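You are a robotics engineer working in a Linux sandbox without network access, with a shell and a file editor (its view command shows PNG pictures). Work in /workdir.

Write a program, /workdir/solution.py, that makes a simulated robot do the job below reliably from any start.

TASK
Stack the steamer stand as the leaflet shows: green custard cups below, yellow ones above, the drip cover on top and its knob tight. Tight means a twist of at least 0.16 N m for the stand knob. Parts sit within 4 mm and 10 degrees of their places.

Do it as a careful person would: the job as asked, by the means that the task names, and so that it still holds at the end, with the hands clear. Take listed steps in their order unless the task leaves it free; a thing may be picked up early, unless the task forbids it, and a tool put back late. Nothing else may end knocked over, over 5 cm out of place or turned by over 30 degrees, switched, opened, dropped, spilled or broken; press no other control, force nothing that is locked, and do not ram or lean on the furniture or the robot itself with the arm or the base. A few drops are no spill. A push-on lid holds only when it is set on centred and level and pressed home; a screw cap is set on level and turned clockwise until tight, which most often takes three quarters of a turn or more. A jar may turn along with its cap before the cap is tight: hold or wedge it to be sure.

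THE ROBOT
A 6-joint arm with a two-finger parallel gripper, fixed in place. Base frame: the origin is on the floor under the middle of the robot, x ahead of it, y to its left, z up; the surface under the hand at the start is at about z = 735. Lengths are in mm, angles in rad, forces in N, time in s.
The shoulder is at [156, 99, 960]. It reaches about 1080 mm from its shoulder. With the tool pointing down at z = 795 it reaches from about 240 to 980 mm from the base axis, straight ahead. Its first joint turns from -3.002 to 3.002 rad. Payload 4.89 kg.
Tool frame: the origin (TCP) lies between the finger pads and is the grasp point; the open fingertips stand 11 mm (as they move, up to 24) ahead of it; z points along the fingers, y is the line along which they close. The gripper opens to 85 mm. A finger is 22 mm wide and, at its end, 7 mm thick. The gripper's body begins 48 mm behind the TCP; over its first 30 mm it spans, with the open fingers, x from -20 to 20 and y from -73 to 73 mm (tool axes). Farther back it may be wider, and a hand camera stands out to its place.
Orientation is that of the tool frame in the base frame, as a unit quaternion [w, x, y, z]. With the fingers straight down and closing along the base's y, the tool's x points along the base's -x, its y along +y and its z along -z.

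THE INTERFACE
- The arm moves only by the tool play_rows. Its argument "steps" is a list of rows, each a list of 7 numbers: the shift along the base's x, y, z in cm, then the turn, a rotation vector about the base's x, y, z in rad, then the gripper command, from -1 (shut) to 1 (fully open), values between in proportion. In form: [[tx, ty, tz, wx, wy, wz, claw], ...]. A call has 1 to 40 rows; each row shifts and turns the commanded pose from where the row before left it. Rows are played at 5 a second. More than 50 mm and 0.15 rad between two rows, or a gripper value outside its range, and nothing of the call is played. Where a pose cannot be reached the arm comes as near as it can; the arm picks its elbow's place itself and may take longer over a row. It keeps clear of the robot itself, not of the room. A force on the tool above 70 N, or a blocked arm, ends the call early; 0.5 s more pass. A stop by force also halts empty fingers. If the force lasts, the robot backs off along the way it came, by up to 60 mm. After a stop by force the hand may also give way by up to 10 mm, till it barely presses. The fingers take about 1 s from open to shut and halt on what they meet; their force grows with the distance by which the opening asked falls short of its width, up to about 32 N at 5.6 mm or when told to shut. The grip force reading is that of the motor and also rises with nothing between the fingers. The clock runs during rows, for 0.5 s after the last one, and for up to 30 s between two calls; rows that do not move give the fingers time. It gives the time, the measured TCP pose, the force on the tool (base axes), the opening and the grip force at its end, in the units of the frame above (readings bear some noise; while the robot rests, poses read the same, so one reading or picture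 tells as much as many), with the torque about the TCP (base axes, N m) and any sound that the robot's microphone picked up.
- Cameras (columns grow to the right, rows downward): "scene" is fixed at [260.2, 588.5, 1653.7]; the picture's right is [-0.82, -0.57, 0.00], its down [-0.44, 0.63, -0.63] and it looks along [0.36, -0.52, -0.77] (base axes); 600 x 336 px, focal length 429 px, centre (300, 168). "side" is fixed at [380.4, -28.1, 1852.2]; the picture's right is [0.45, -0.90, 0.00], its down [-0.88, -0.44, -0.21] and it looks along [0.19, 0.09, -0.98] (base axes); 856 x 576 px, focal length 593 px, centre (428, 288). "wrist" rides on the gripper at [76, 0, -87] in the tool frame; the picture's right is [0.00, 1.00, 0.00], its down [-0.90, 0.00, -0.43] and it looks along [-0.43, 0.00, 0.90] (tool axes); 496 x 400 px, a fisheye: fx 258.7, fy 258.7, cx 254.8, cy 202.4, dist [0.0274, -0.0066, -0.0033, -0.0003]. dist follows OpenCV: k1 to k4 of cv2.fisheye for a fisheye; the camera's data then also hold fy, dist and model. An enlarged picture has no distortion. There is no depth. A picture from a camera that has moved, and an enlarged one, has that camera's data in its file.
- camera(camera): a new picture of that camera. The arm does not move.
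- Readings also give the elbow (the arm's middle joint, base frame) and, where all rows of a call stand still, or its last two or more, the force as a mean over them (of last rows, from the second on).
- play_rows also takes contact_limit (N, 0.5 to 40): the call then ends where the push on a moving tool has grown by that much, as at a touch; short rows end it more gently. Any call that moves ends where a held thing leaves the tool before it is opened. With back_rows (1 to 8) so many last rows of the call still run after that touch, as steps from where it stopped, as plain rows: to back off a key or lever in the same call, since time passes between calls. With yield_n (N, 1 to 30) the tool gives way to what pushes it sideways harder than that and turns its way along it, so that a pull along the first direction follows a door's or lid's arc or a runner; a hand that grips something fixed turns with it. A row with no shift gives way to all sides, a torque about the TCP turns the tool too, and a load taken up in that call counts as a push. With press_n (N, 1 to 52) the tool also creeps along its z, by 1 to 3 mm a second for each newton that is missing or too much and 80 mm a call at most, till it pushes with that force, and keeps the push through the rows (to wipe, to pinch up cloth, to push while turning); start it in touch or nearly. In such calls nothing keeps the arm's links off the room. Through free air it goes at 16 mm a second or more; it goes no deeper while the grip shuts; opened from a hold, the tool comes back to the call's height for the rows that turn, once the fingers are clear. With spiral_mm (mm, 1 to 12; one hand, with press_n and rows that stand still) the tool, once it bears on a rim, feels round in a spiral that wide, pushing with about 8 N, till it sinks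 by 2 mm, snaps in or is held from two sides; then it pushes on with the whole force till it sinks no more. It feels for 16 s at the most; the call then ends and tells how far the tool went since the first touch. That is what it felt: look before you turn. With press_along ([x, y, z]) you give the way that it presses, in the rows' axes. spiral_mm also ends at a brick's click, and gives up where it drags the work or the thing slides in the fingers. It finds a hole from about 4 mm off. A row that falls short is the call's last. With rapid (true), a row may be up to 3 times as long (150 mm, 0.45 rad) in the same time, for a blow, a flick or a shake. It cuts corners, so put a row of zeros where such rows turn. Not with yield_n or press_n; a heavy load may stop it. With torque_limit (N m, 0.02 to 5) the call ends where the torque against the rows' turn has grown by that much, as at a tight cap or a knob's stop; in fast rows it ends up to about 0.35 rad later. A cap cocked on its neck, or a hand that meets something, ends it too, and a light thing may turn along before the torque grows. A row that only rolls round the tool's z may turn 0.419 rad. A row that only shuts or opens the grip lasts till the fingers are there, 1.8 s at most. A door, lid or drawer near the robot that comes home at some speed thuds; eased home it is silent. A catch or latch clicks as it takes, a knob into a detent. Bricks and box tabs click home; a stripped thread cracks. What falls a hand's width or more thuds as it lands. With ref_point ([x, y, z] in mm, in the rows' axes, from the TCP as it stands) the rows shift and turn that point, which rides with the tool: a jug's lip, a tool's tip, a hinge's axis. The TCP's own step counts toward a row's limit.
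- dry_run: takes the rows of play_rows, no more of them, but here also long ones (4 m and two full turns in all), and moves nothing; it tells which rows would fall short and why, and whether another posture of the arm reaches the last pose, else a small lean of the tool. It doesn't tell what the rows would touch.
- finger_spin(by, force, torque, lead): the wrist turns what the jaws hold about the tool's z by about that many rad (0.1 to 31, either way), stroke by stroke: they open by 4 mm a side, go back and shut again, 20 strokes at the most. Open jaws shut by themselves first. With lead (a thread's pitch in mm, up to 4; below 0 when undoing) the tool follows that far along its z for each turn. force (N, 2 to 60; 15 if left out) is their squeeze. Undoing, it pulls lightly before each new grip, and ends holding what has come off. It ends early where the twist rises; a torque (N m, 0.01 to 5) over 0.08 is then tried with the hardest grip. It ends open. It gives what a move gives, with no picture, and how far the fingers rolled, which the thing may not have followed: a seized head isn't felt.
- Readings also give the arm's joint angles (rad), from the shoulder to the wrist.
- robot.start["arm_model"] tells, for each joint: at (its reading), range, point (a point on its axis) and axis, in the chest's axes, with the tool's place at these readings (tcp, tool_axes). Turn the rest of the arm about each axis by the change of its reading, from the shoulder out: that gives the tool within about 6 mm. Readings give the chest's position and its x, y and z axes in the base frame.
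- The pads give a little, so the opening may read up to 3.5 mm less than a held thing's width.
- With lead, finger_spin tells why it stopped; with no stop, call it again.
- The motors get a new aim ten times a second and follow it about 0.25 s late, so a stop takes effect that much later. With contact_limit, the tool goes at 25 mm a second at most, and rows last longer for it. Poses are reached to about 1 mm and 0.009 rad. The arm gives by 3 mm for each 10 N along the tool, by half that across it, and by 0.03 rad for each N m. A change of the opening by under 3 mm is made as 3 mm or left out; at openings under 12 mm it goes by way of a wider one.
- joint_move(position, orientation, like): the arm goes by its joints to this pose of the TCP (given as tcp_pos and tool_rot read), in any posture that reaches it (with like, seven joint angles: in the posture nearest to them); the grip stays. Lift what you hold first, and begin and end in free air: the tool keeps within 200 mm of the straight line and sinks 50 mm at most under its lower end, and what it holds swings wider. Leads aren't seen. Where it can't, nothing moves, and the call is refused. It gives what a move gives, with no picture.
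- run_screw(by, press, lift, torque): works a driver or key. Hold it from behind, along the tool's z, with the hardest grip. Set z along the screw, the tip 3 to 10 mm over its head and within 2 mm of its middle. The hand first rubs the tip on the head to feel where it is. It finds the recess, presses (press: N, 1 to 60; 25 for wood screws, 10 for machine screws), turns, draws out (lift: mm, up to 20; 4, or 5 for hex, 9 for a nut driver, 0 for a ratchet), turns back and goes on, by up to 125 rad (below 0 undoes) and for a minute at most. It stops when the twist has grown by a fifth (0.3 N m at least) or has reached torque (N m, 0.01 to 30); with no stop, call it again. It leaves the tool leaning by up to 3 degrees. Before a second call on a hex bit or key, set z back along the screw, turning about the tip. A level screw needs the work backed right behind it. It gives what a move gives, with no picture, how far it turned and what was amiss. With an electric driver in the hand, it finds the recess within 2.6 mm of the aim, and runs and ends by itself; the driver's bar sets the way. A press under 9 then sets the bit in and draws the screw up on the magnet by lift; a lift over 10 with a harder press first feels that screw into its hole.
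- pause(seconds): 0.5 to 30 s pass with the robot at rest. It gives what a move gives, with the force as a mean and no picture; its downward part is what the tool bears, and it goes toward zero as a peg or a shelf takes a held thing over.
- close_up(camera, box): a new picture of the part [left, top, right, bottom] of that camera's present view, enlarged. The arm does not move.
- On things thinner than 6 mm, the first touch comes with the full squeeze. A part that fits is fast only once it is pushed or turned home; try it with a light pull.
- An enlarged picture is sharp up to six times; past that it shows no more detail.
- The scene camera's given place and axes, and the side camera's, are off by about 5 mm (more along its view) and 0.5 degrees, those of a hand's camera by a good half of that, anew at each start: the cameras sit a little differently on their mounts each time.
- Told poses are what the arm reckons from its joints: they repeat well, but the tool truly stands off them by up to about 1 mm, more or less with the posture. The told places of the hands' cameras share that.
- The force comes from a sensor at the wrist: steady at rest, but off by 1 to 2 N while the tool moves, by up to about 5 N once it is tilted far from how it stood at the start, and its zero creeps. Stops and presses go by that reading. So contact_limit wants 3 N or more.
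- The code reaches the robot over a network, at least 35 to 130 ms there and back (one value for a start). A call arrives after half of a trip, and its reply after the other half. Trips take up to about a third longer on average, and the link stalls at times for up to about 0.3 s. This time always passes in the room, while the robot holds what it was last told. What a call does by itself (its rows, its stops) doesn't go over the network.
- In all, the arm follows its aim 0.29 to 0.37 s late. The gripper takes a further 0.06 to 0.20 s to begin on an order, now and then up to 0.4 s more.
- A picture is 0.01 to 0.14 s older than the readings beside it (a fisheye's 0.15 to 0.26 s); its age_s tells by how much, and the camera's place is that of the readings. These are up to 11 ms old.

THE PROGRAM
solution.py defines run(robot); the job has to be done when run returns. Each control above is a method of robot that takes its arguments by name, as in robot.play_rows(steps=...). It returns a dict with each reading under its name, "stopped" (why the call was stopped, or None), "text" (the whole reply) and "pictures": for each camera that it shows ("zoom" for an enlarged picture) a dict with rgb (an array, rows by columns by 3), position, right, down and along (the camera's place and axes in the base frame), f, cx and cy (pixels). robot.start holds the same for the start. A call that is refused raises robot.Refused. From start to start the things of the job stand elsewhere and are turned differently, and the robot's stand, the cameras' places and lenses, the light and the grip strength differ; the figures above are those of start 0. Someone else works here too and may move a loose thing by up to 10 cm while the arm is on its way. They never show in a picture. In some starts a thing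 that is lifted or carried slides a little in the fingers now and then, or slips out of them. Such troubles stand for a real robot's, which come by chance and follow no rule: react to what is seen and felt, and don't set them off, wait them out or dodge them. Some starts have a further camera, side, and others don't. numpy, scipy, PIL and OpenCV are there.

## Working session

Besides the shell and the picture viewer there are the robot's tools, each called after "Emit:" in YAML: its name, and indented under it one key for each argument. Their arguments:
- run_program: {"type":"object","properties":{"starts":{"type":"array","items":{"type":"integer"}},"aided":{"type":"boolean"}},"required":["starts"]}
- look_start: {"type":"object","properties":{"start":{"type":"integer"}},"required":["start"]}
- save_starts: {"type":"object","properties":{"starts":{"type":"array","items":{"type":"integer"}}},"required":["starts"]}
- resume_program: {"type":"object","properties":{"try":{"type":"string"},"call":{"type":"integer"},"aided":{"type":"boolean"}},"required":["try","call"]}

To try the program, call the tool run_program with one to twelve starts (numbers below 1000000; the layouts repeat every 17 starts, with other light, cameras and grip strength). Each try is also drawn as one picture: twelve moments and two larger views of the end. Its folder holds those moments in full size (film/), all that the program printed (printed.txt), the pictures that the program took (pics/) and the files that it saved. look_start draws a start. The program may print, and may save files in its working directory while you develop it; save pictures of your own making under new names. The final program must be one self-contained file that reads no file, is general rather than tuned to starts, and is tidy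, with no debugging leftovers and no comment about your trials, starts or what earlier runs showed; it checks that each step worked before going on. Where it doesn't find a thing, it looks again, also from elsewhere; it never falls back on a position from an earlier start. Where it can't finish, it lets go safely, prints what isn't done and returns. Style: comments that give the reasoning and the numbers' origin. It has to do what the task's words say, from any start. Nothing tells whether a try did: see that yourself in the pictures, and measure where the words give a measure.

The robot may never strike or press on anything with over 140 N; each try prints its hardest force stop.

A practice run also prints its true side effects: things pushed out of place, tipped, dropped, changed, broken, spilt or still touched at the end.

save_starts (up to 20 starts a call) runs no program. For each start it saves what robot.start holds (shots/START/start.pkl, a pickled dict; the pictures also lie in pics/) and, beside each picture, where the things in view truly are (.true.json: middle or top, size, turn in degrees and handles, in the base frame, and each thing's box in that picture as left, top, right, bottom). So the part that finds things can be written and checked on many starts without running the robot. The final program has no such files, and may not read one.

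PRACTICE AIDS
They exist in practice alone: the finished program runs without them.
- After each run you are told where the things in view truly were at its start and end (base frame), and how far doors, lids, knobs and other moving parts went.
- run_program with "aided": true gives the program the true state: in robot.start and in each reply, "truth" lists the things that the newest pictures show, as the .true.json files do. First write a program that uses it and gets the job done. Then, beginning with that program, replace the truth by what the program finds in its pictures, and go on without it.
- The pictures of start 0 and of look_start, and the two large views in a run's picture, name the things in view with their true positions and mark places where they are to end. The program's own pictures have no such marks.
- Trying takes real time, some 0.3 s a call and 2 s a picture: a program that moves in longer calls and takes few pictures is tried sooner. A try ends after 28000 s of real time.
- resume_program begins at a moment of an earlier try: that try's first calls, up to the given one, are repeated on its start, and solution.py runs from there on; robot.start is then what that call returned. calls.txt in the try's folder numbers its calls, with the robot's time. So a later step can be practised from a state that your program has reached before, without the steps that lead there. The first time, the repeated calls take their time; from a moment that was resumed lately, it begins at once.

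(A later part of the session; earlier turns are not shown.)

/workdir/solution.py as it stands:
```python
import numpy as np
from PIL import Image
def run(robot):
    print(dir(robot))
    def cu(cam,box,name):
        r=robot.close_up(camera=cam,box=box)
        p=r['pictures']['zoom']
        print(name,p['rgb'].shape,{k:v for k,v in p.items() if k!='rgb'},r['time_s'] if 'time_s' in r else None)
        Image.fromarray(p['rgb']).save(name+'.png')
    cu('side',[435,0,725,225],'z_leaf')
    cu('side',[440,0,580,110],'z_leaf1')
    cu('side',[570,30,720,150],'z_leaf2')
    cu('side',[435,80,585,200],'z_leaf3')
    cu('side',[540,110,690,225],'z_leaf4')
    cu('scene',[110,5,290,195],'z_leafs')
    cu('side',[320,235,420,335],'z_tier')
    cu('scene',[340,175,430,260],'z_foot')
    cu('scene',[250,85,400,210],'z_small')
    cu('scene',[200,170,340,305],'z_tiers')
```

View /workdir/runs/002_start0/film.png

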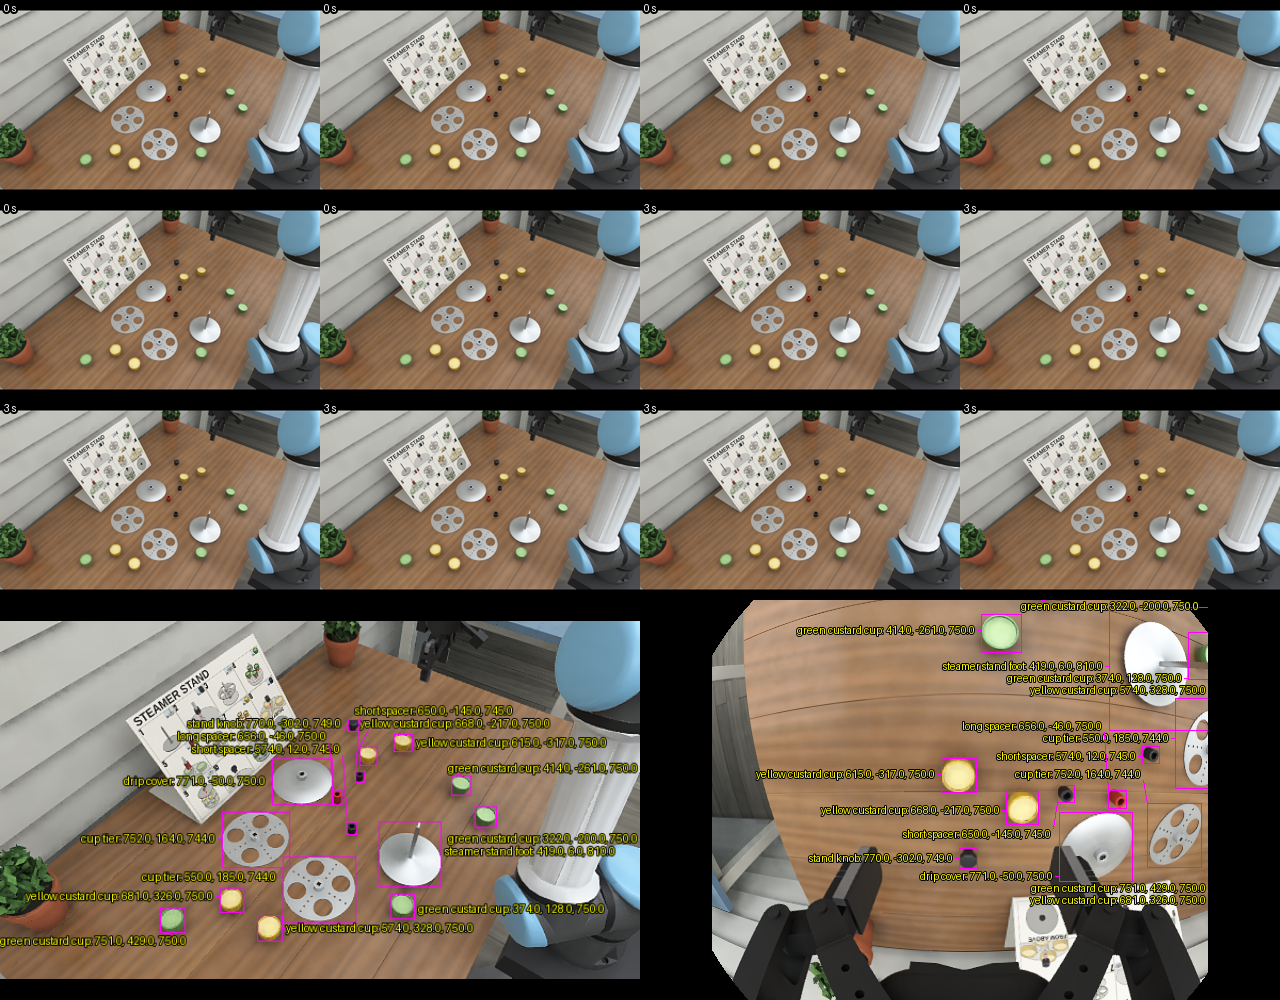

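View /workdir/runs/002_start0/z_leaf.png

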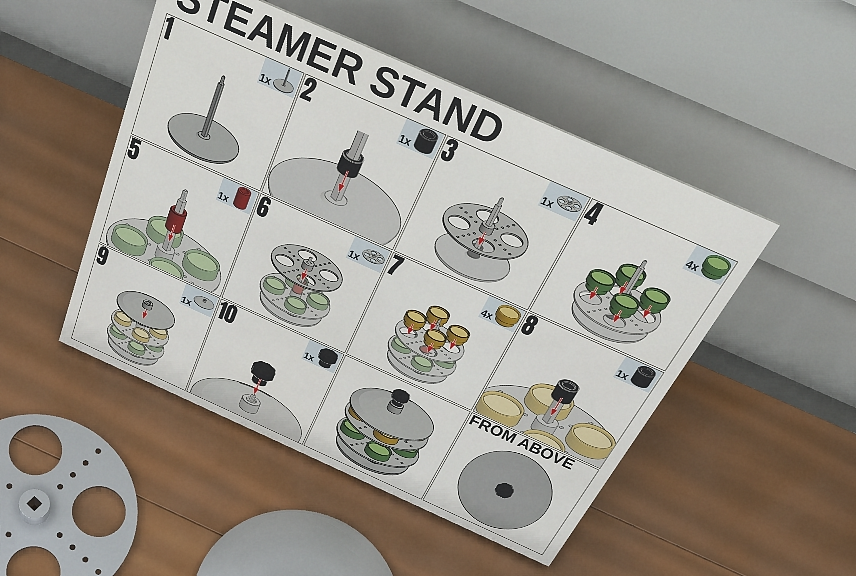

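View /workdir/runs/002_start0/z_leaf1.png

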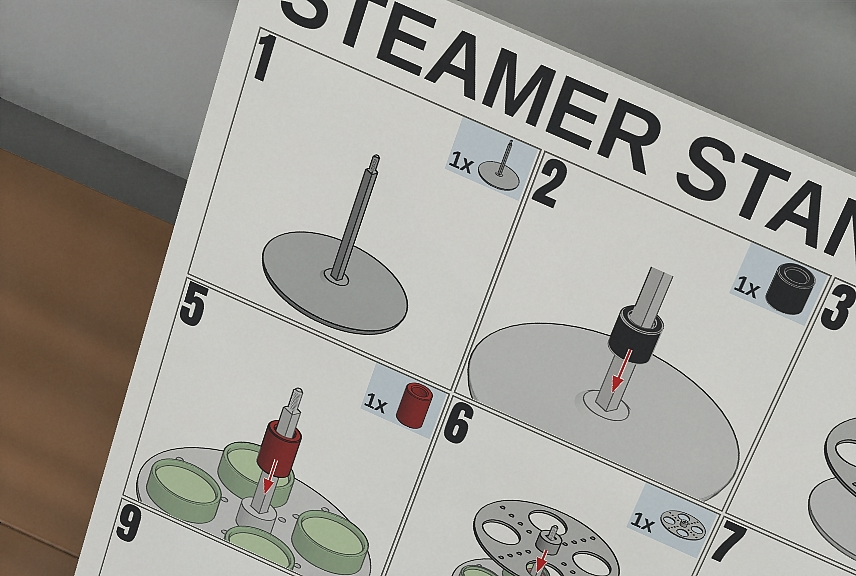

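View /workdir/runs/002_start0/z_leaf2.png

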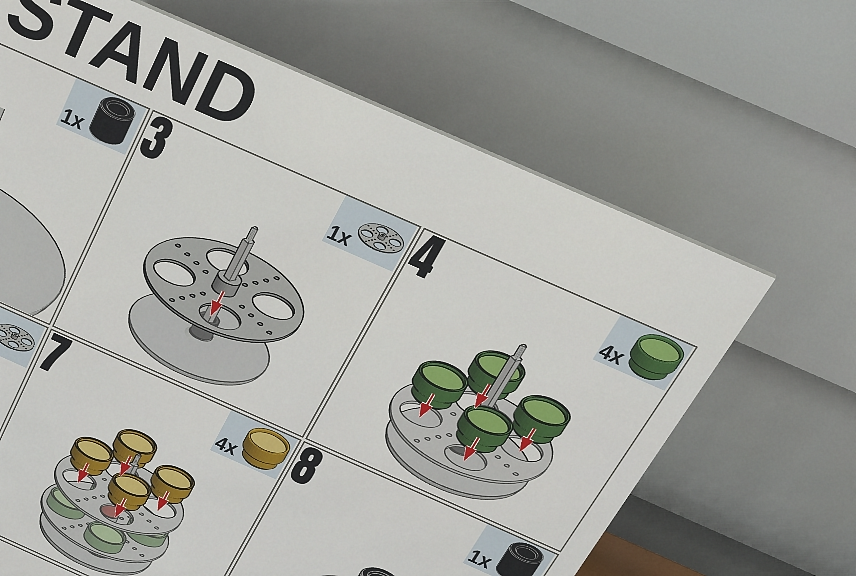

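View /workdir/runs/002_start0/z_leaf3.png

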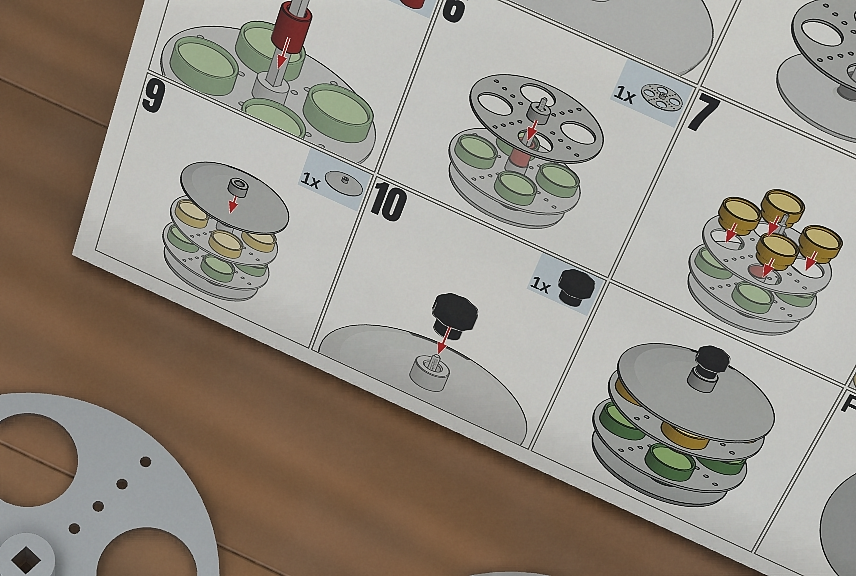

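View /workdir/runs/002_start0/z_leaf4.png

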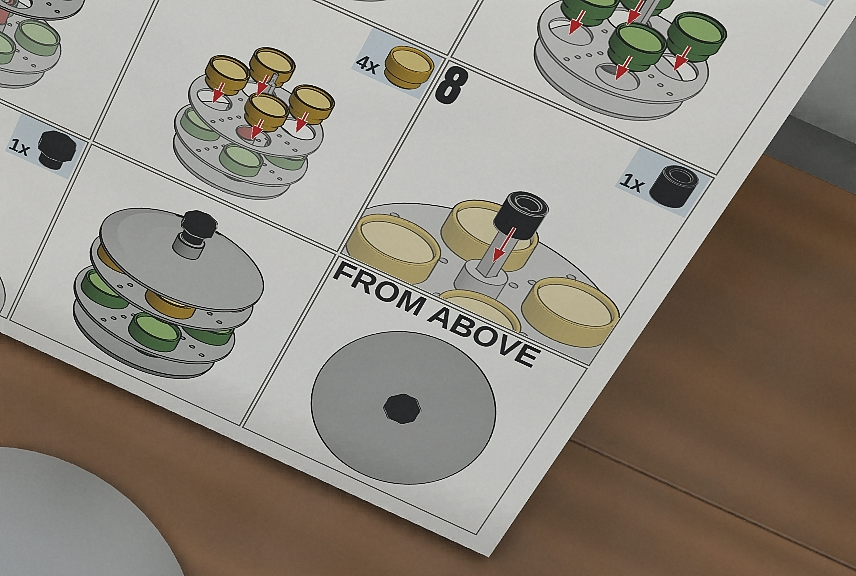

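View /workdir/runs/002_start0/z_tier.png

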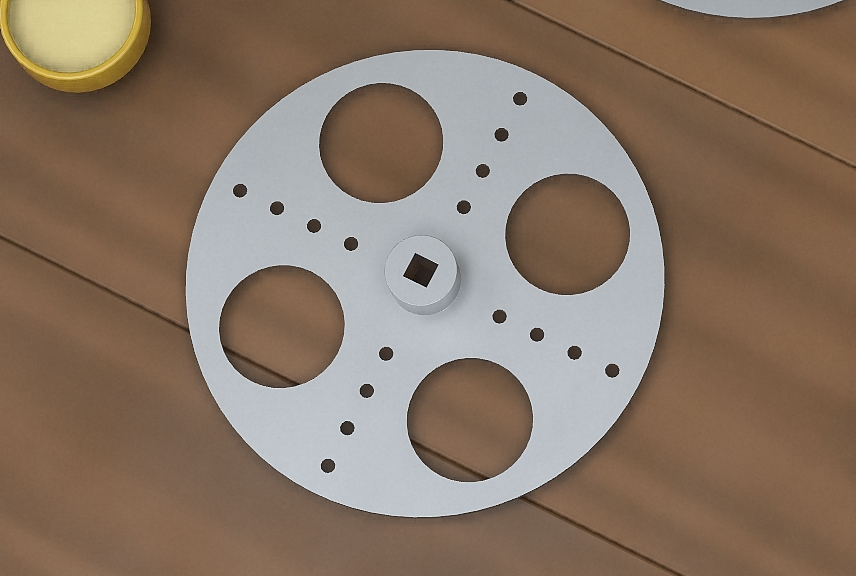

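View /workdir/runs/002_start0/z_foot.png

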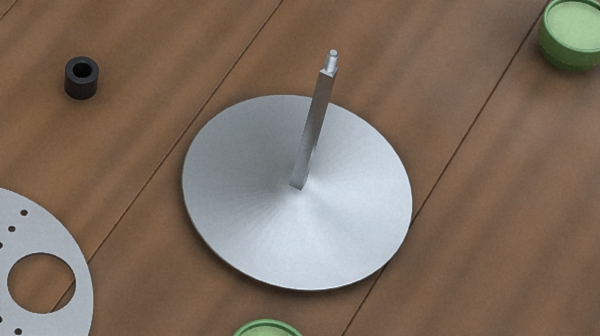

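View /workdir/runs/002_start0/z_small.png

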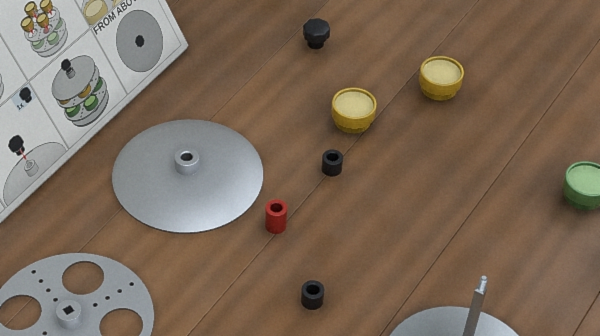

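```bash
cd /workdir; mkdir -p v; cat > /tmp/a.py <<'E'
import pickle,json,numpy as np,cv2
from PIL import Image
for cam,w,h,nc in(('scene',600,336,3),('side',500,336,4),('wrist',372,300,5)):
    ims=[]
    for s in range(17):
        d=pickle.load(open(f'shots/{s}/start.pkl','rb'))
        im=cv2.resize(d['pictures'][cam]['rgb'],(w,h),interpolation=cv2.INTER_AREA).copy()
        cv2.putText(im,str(s),(5,25),0,0.9,(255,255,0),2)
        ims.append(im)
    while len(ims)%nc: ims.append(ims[0]*0)
    Image.fromarray(np.vstack([np.hstack(ims[i:i+nc]) for i in range(0,len(ims),nc)])).save(f'v/all_{cam}.png')
E
python3 /tmp/a.py
```

```text
(no output)
```

View /workdir/v/all_scene.png

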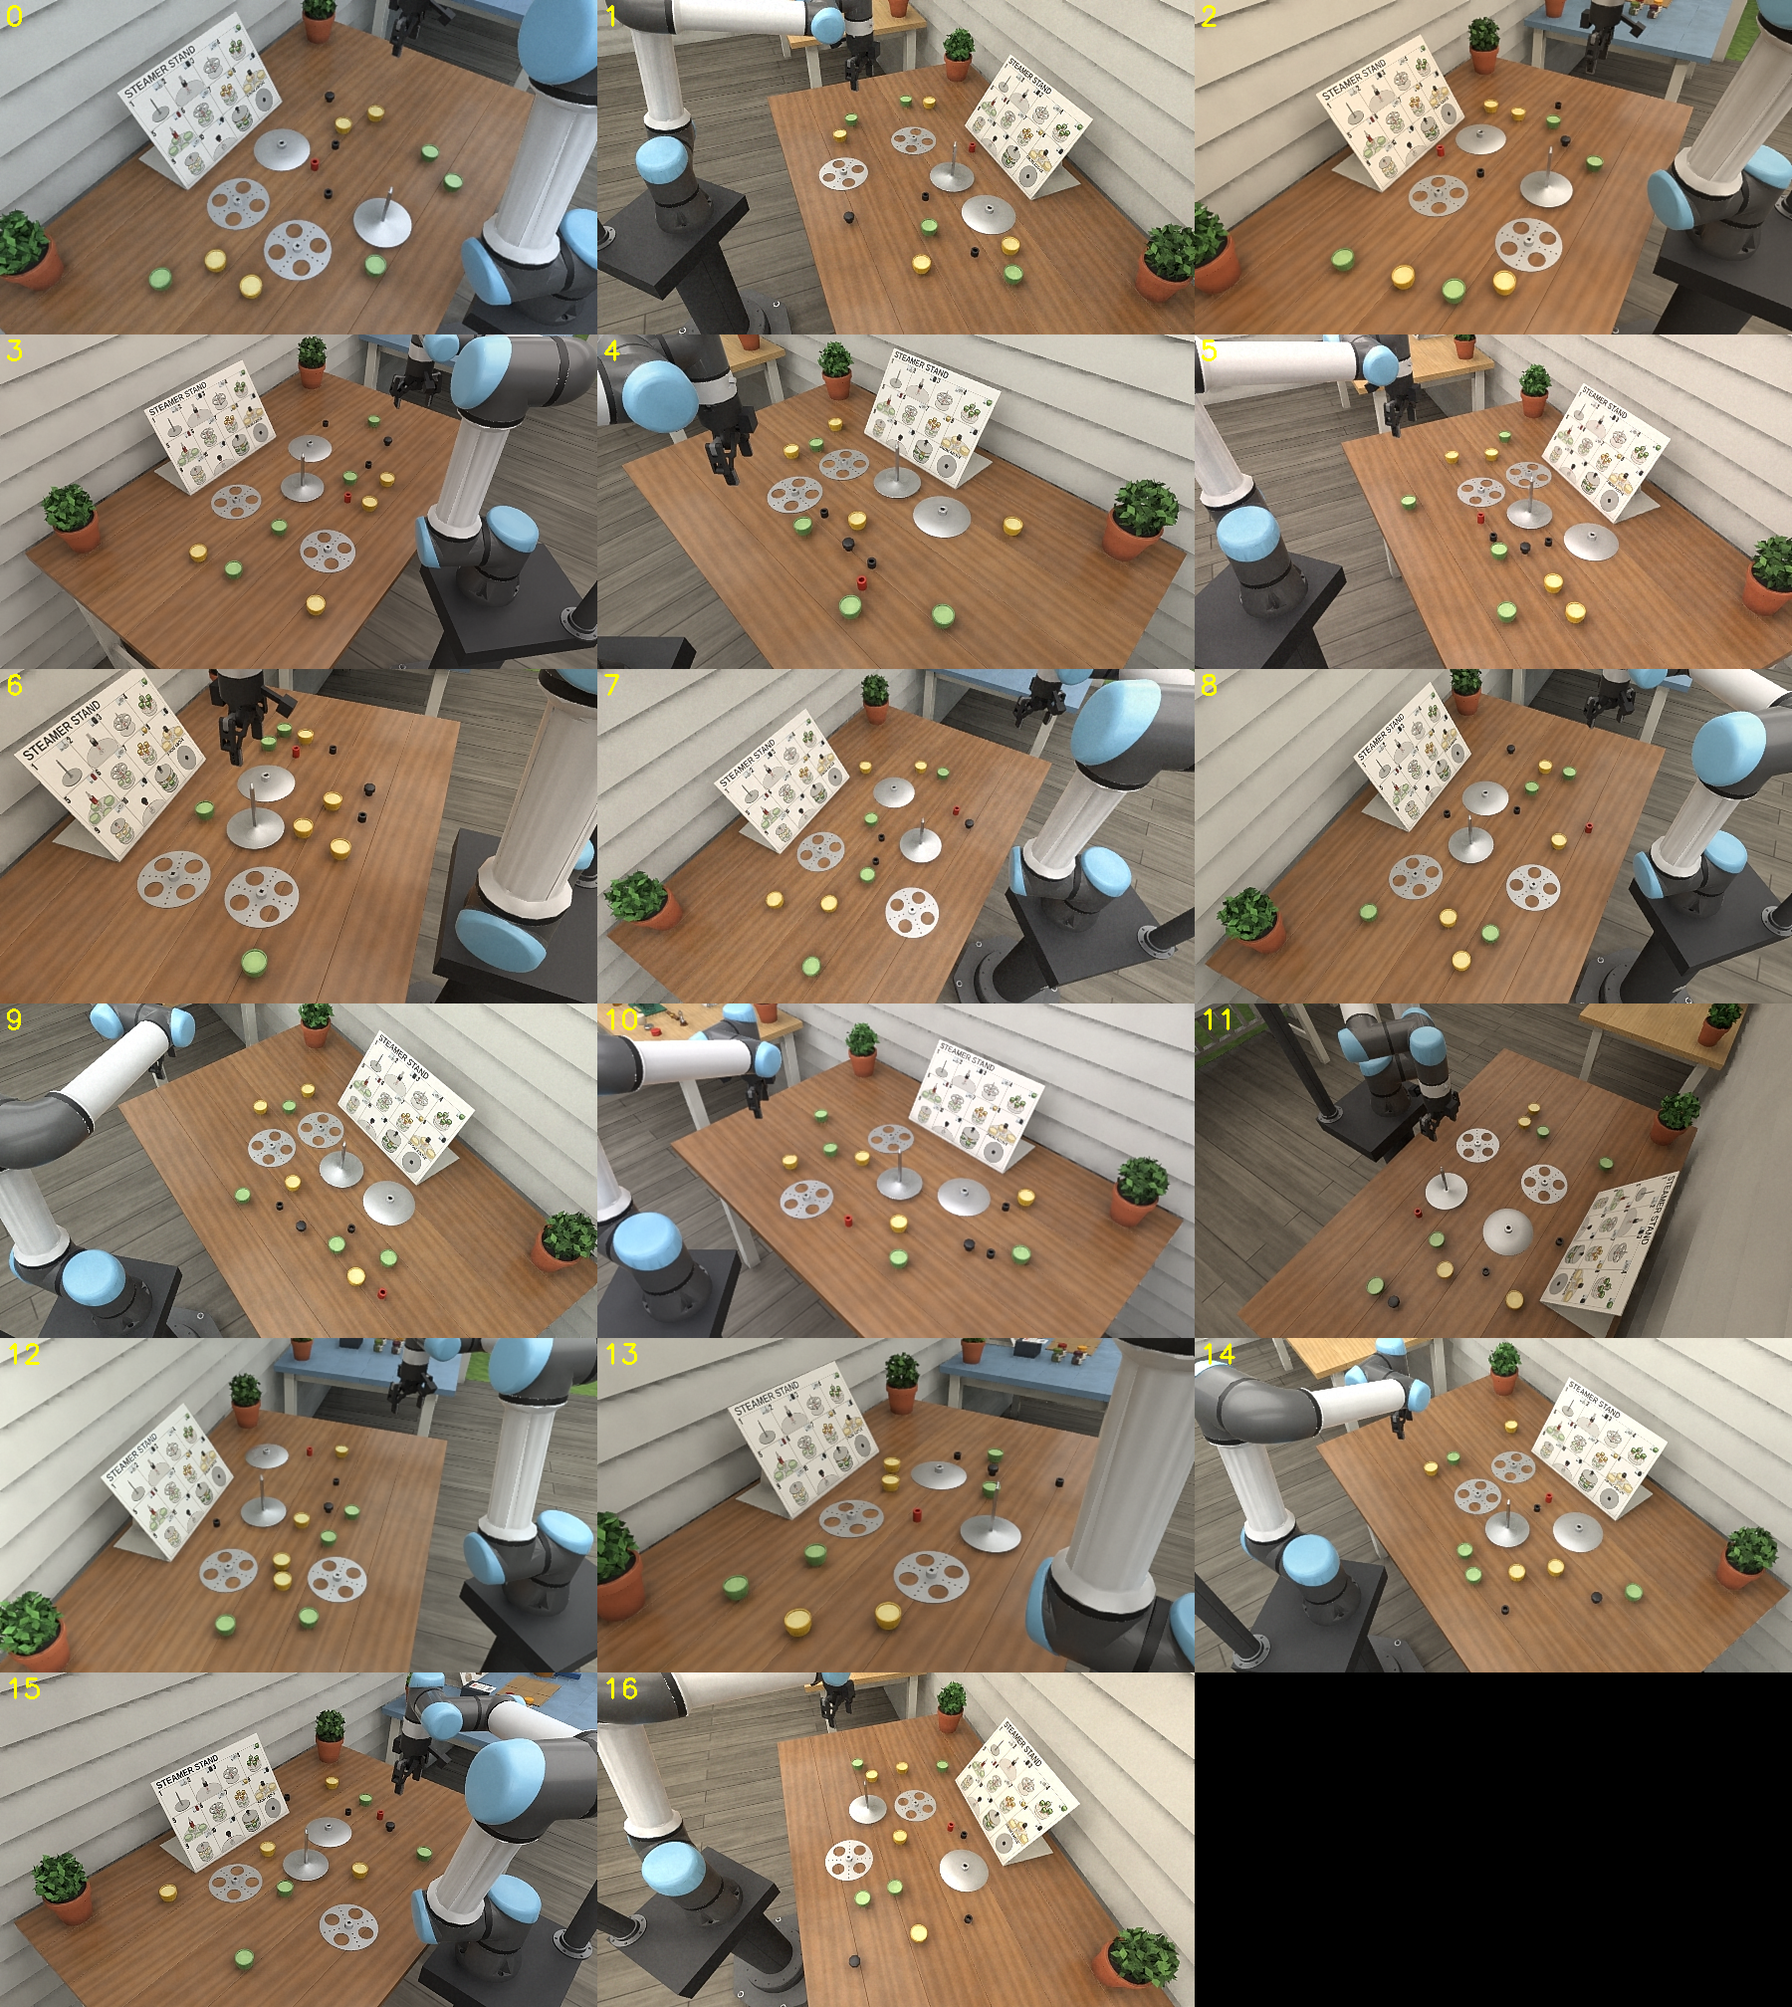

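View /workdir/v/all_wrist.png

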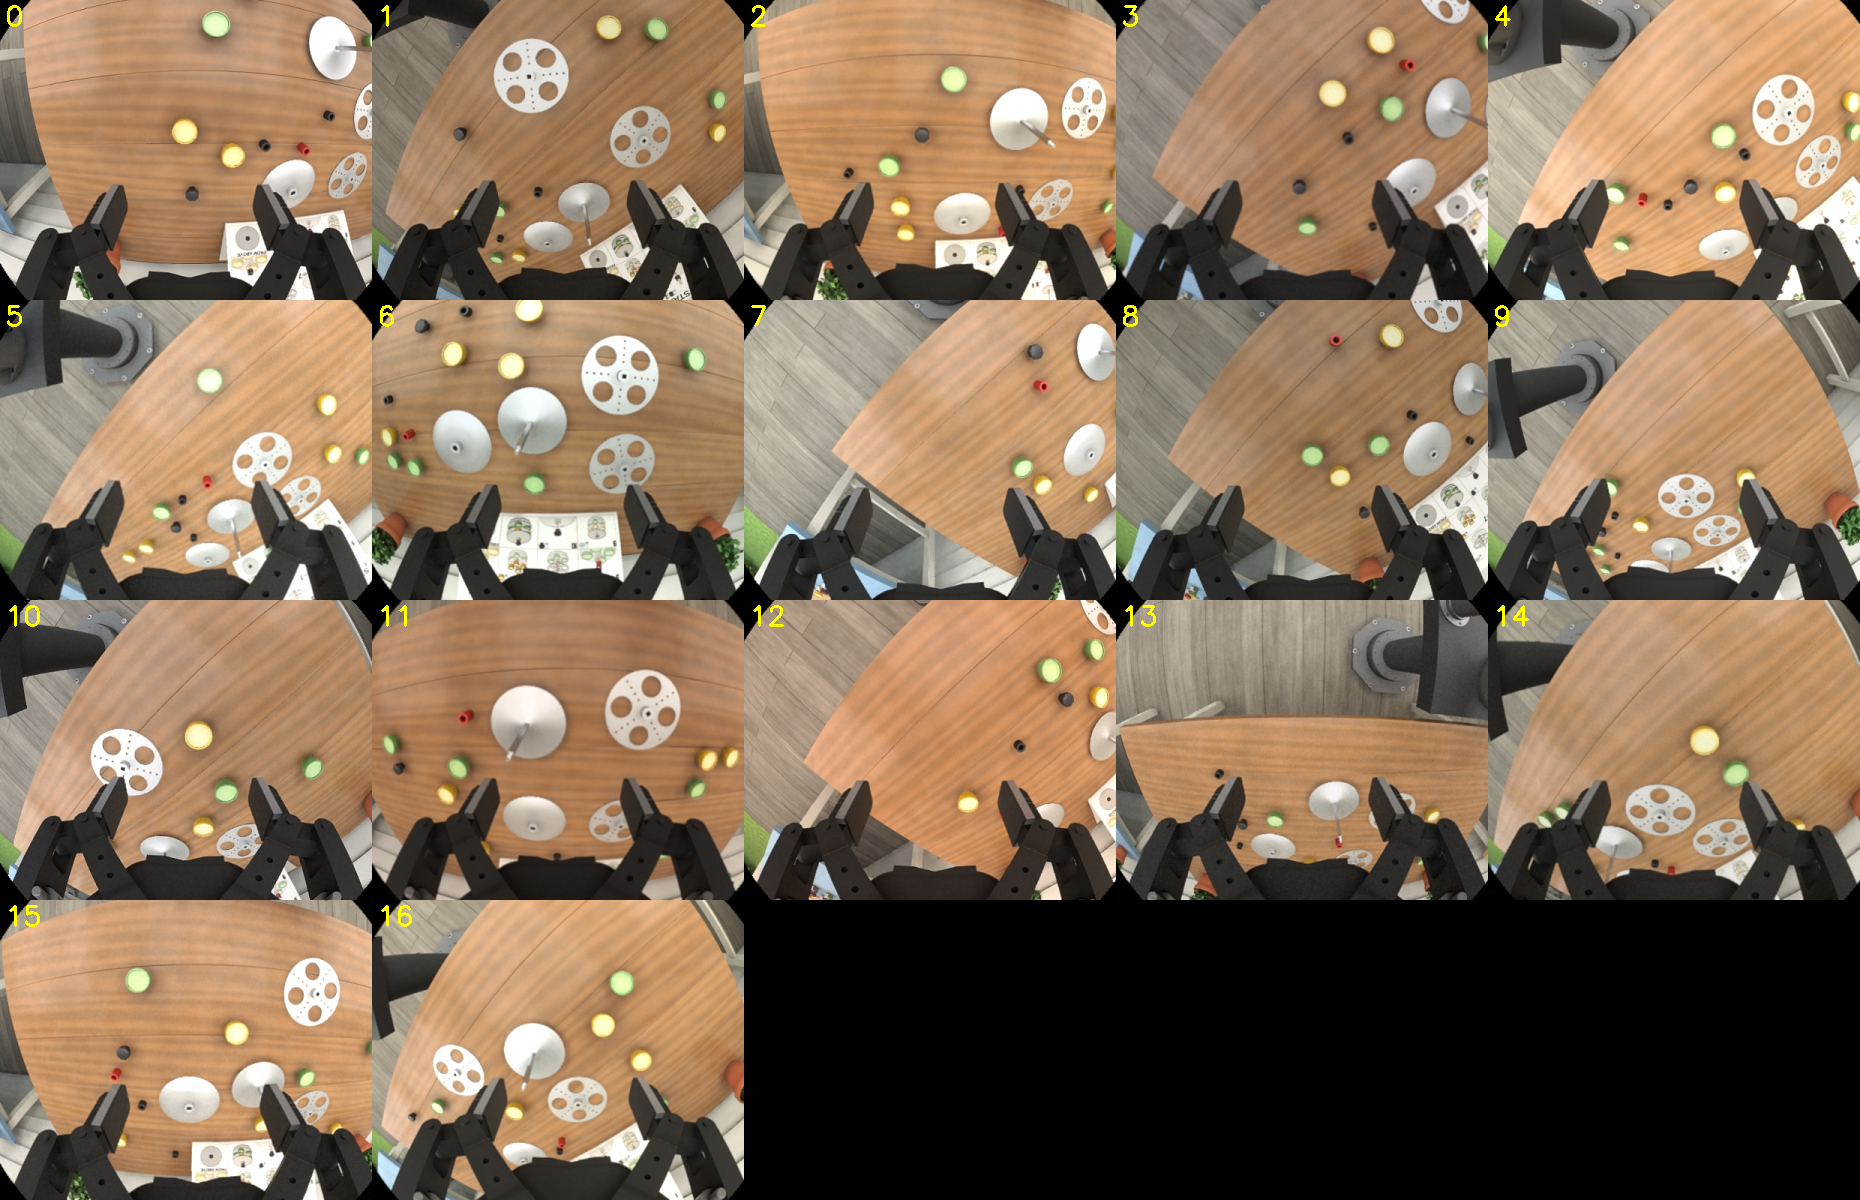

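```bash
cd /workdir; mkdir -p dev; cat > dev/xlib.py <<'E'
import numpy as np, pickle, time, cv2
from PIL import Image
from scipy.spatial.transform import Rotation as Rot
def rotm(q): return Rot.from_quat([q[1],q[2],q[3],q[0]]).as_matrix()
DOWN=np.diag([-1.,1,-1])
def Rz(a): return Rot.from_rotvec([0,0,a]).as_matrix()
def Ry(a): return Rot.from_rotvec([0,a,0]).as_matrix()
def tool(yaw,tilt=0): return Rz(yaw)@Ry(tilt)@DOWN
class X:
    def __init__(s,robot):
        s.r=robot; s.last=robot.start; s.g=1.0; s.n=0; s.log=[]
        s.p=np.array(s.last['tcp_pos'],float); s.R=rotm(s.last['tool_rot'])
    def sync(s):
        s.p=np.array(s.last['tcp_pos'],float); s.R=rotm(s.last['tool_rot'])
    def rows(s,rows,**k):
        t=time.time()
        s.last=s.r.play_rows(steps=[[float(x) for x in r] for r in rows],**k)
        l=s.last
        print('rows',len(rows),k,'->',l['time_s'],l['tcp_pos'],l['tool_rot'],'F',l['ft_force'],'M',l['moment'],'op',l['opening'],l['finger_force'],l['stopped'],'j6',l['joint angles'][-1],'%.1fs'%(time.time()-t))
        return l
    def go(s,p=None,R=None,step=40,settle=1,**k):
        p=s.p if p is None else np.array(p,float); R=s.R if R is None else R
        d=p-s.p; w=Rot.from_matrix(R@s.R.T).as_rotvec()
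        n=max(1,int(np.ceil(max(np.linalg.norm(d)/step,np.linalg.norm(w)/.14))))
        rows=[[*(d/n/10),*(w/n),s.g]]*n+[[0]*6+[s.g]]*settle
        while rows:
            l=s.rows(rows[:40],**k); rows=rows[40:]
            if l['stopped']: break
        s.p,s.R=p,R
        print('   err',np.round(np.array(l['tcp_pos'])-p,1))
        if l['stopped']: print(l['text']); s.sync()
        return l
    def grip(s,w,n=2):
        s.g=float(np.clip(w/42.5-1,-1,1)); return s.rows([[0]*6+[s.g]]*n)
    def save(s,p,name):
        Image.fromarray(p['rgb']).save(name+'.png')
        pickle.dump(dict(pic=dict(p),read={k:v for k,v in s.last.items() if k!='pictures'}),open(name+'.pkl','wb'))
    def cam(s,c,name):
        t=time.time(); r=s.r.camera(camera=c); p=r['pictures'][c]; s.save(p,name); print('cam',name,'%.1fs'%(time.time()-t),list(r.keys())); return p
    def zoom(s,c,box,name):
        t=time.time(); r=s.r.close_up(camera=c,box=[int(b) for b in box]); p=r['pictures']['zoom']; s.save(p,name); print('zoom',name,'%.1fs'%(time.time()-t),{k:v for k,v in p.items() if k!='rgb'}); return p
def project(p,P):
    d=np.atleast_2d(P)-p['position']; x,y,z=d@p['right'],d@p['down'],d@p['along']
    if p.get('model')=='fisheye':
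        r=np.hypot(x,y)+1e-9; t=np.arctan2(r,z); k=p['dist']; td=t*(1+k[0]*t**2+k[1]*t**4+k[2]*t**6+k[3]*t**8)
        return np.c_[p['cx']+p['f']*td*x/r,p['cy']+p['fy']*td*y/r]
    return np.c_[p['cx']+p['f']*x/z,p['cy']+p['f']*y/z]
def aim(P,yaw,tilt,dist):
    """tool pose that puts P on the wrist camera's axis"""
    R=tool(yaw,tilt); return np.array(P)-R@(np.array([76,0,-87.])+dist*np.array([-.43,0,.9027])),R
E
cat > dev/e1.py <<'E'
def run(robot):
    x=X(robot)
    print(robot.start.get('truth'))
    T={t['name']+str(i):t for i,t in enumerate(robot.start['truth'])} if isinstance(robot.start['truth'],list) else None
    def shot(P,yaw,tilt,dist,name,half=(42,)):
        p,R=aim(P,yaw,tilt,dist)
        x.go([x.p[0],x.p[1],max(x.p[2],950)],settle=0)
        x.go([p[0],p[1],max(p[2],950)],R,settle=0)
        l=x.go(p,R,settle=2)
        print(list(l['pictures'].keys()))
        w=x.cam('wrist',name)
        u,v=project(w,P)[0]
        for h in half: x.zoom('wrist',[u-h,v-h*.8,u+h,v+h*.8],name+'_z%d'%h)
    shot([419,6,878],0,0,160,'post0')
    print(x.last['text'])
    shot([419,6,878],np.pi/2,0,160,'post1')
    shot([419,6,878],np.pi/2,0.7,150,'post2')
    shot([419,6,745],np.pi/2,0.6,260,'foot',(100,))
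    shot([550,185,745],0,0,200,'tier',(42,140))
    shot([574,12,745],-np.pi/2,0,160,'sp')
    shot([656,-46,750],-np.pi/2,0,160,'lsp')
    shot([771,-50,755],0,0,200,'cover',(42,140))
    shot([770,-302,750],0,0,160,'knob')
    shot([770,-302,750],0,0.6,160,'knob2')
    shot([615,-317,750],0,0,160,'cup',(60,))
    shot([615,-317,750],0,0.6,160,'cup2',(60,))
E
cat dev/xlib.py dev/e1.py > solution.py
```

```text
(no output)
```

Emit:
run_program:
  starts: [0]
  aided: true

```text
start 0: the program ran to its end; ended at 70 s after 62 calls; force stops 0; side effects: none; picture: runs/003_start0/film.png
truly, at the start (base frame, mm): steamer stand foot middle [419.0, 6.0, 810.0], turned 3.0 degrees; short spacer middle [574.0, 12.0, 745.0], turned 64.0 degrees; cup tier middle [550.0, 185.0, 744.0], turned -90.0 degrees; green custard cup middle [751.0, 429.0, 750.0], turned 85.0 degrees; green custard cup middle [374.0, 128.0, 750.0], turned 171.0 degrees; green custard cup middle [322.0, -200.0, 750.0], turned 66.0 degrees; green custard cup middle [414.0, -261.0, 750.0], turned 9.0 degrees; long spacer middle [656.0, -46.0, 750.0], turned -2.0 degrees; cup tier middle [752.0, 164.0, 744.0], turned -19.0 degrees; yellow custard cup middle [681.0, 326.0, 750.0], turned -10.0 degrees; yellow custard cup middle [574.0, 328.0, 750.0], turned -179.0 degrees; yellow custard cup middle [668.0, -217.0, 750.0], turned -106.0 degrees; yellow custard cup middle [615.0, -317.0, 750.0], turned 46.0 degrees; short spacer middle [650.0, -145.0, 745.0], turned -53.0 degrees; drip cover middle [771.0, -50.0, 750.0], turned -173.0 degrees; stand knob middle [770.0, -302.0, 749.0], turned 90.0 degrees
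truly, at the end (base frame, mm): steamer stand foot middle [419.0, 6.0, 810.0], turned 3.0 degrees; short spacer middle [574.0, 12.0, 745.0], turned 64.0 degrees; cup tier middle [550.0, 185.0, 744.0], turned -90.0 degrees; green custard cup middle [751.0, 429.0, 750.0], turned 85.0 degrees; green custard cup middle [374.0, 128.0, 750.0], turned 171.0 degrees; green custard cup middle [322.0, -200.0, 750.0], turned 66.0 degrees; green custard cup middle [414.0, -261.0, 750.0], turned 9.0 degrees; long spacer middle [656.0, -46.0, 750.0], turned -2.0 degrees; cup tier middle [752.0, 164.0, 744.0], turned -19.0 degrees; yellow custard cup middle [681.0, 326.0, 750.0], turned -10.0 degrees; yellow custard cup middle [574.0, 328.0, 750.0], turned -179.0 degrees; yellow custard cup middle [668.0, -217.0, 750.0], turned -106.0 degrees; yellow custard cup middle [615.0, -317.0, 750.0], turned 46.0 degrees; short spacer middle [650.0, -145.0, 745.0], turned -53.0 degrees; drip cover middle [771.0, -50.0, 750.0], turned -173.0 degrees; stand knob middle [770.0, -302.0, 749.0], turned 90.0 degrees

rows 4 {} -> 54.3 [776.8, -301.5, 950.1] [0.0, 0.001, 1.0, 0.0] F [-0.4, 0.1, -0.3] M [-0.03, -0.07, -0.02] op 85.1 0.0 None j6 -0.571 1.3s
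   err [-0.4  0.5  0.1]
rows 5 {} -> 56.0 [796.6, -301.1, 949.9] [-0.195, 0.0, 0.981, 0.0] F [-1.0, 1.0, -0.8] M [-0.1, -0.06, 0.02] op 85.1 0.1 None j6 -0.468 1.1s
   err [-11.8   0.9  -0.1]
rows 6 {} -> 57.9 [796.0, -301.6, 792.8] [-0.195, 0.0, 0.981, 0.0] F [-1.2, 0.3, 0.4] M [-0.03, -0.16, -0.01] op 85.1 0.0 None j6 -0.469 1.7s
   err [-12.4   0.4  -0.5]
[]
cam knob2 0.9s ['stopped', 'text', 'taken', 'truth', 'pictures']
zoom knob2_z42 0.8s {'position': array([ 758.8, -300. ,  902.9]), 'right': array([-1.3e-03,  1.0e+00,  2.0e-04]), 'down': array([0.9987, 0.0013, 0.0522]), 'along': array([ 5.220e-02,  2.000e-04, -9.987e-01]), 'f': 1504.8, 'cx': 270.9, 'cy': 217.2, 'age_s': 0.156}
rows 4 {} -> 60.0 [797.1, -301.4, 949.9] [-0.193, 0.0, 0.981, 0.0] F [-1.3, 0.9, -0.8] M [-0.12, -0.09, 0.01] op 85.1 0.0 None j6 -0.469 1.1s
   err [-11.3   0.6  -0.1]
rows 5 {} -> 62.0 [610.2, -315.7, 949.8] [0.103, -0.002, 0.995, -0.001] F [0.1, 0.6, 0.4] M [-0.1, 0.0, -0.02] op 85.1 0.1 None j6 -0.785 1.4s
   err [-12.    1.3  -0.2]
rows 6 {} -> 64.0 [610.6, -315.7, 807.6] [0.101, -0.003, 0.995, 0.0] F [0.0, 0.1, 0.7] M [-0.02, 0.01, -0.01] op 85.1 0.0 None j6 -0.784 1.6s
   err [-11.6   1.3   0.2]
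[]
cam cup 1.0s ['stopped', 'text', 'taken', 'truth', 'pictures']
zoom cup_z60 0.8s {'position': array([ 518. , -314.8,  877.9]), 'right': array([-0.0066,  1.    , -0.0018]), 'down': array([0.7982, 0.0063, 0.6023]), 'along': array([ 0.6023,  0.0025, -0.7983]), 'f': 1039.7, 'cx': 268.2, 'cy': 245.2, 'age_s': 0.151}
rows 4 {} -> 66.0 [610.5, -316.1, 950.0] [0.101, -0.003, 0.995, 0.0] F [0.0, -0.2, 0.0] M [0.03, 0.01, 0.0] op 85.1 0.2 None j6 -0.784 1.0s
   err [-11.7   0.9   0. ]
rows 5 {} -> 67.7 [641.2, -316.0, 950.1] [-0.197, 0.001, 0.98, -0.001] F [-1.2, 0.5, -0.5] M [-0.07, -0.13, 0.0] op 85.1 0.0 None j6 -0.581 1.1s
   err [-12.2   1.    0.1]
rows 6 {} -> 69.7 [641.4, -316.5, 792.9] [-0.196, 0.001, 0.981, -0.001] F [-1.1, 1.0, -0.2] M [-0.14, -0.1, 0.01] op 85.1 0.0 None j6 -0.581 1.5s
   err [-12.    0.5  -0.4]
[]
cam cup2 0.9s ['stopped', 'text', 'taken', 'truth', 'pictures']
zoom cup2_z60 1.1s {'position': array([ 604.5, -314.8,  902.8]), 'right': array([-8.0e-04,  1.0e+00, -1.5e-03]), 'down': array([9.987e-01, 9.000e-04, 5.030e-02]), 'along': array([ 0.0503, -0.0015, -0.9987]), 'f': 1037.6, 'cx': 264.0, 'cy': 228.2, 'age_s': 0.179}
```

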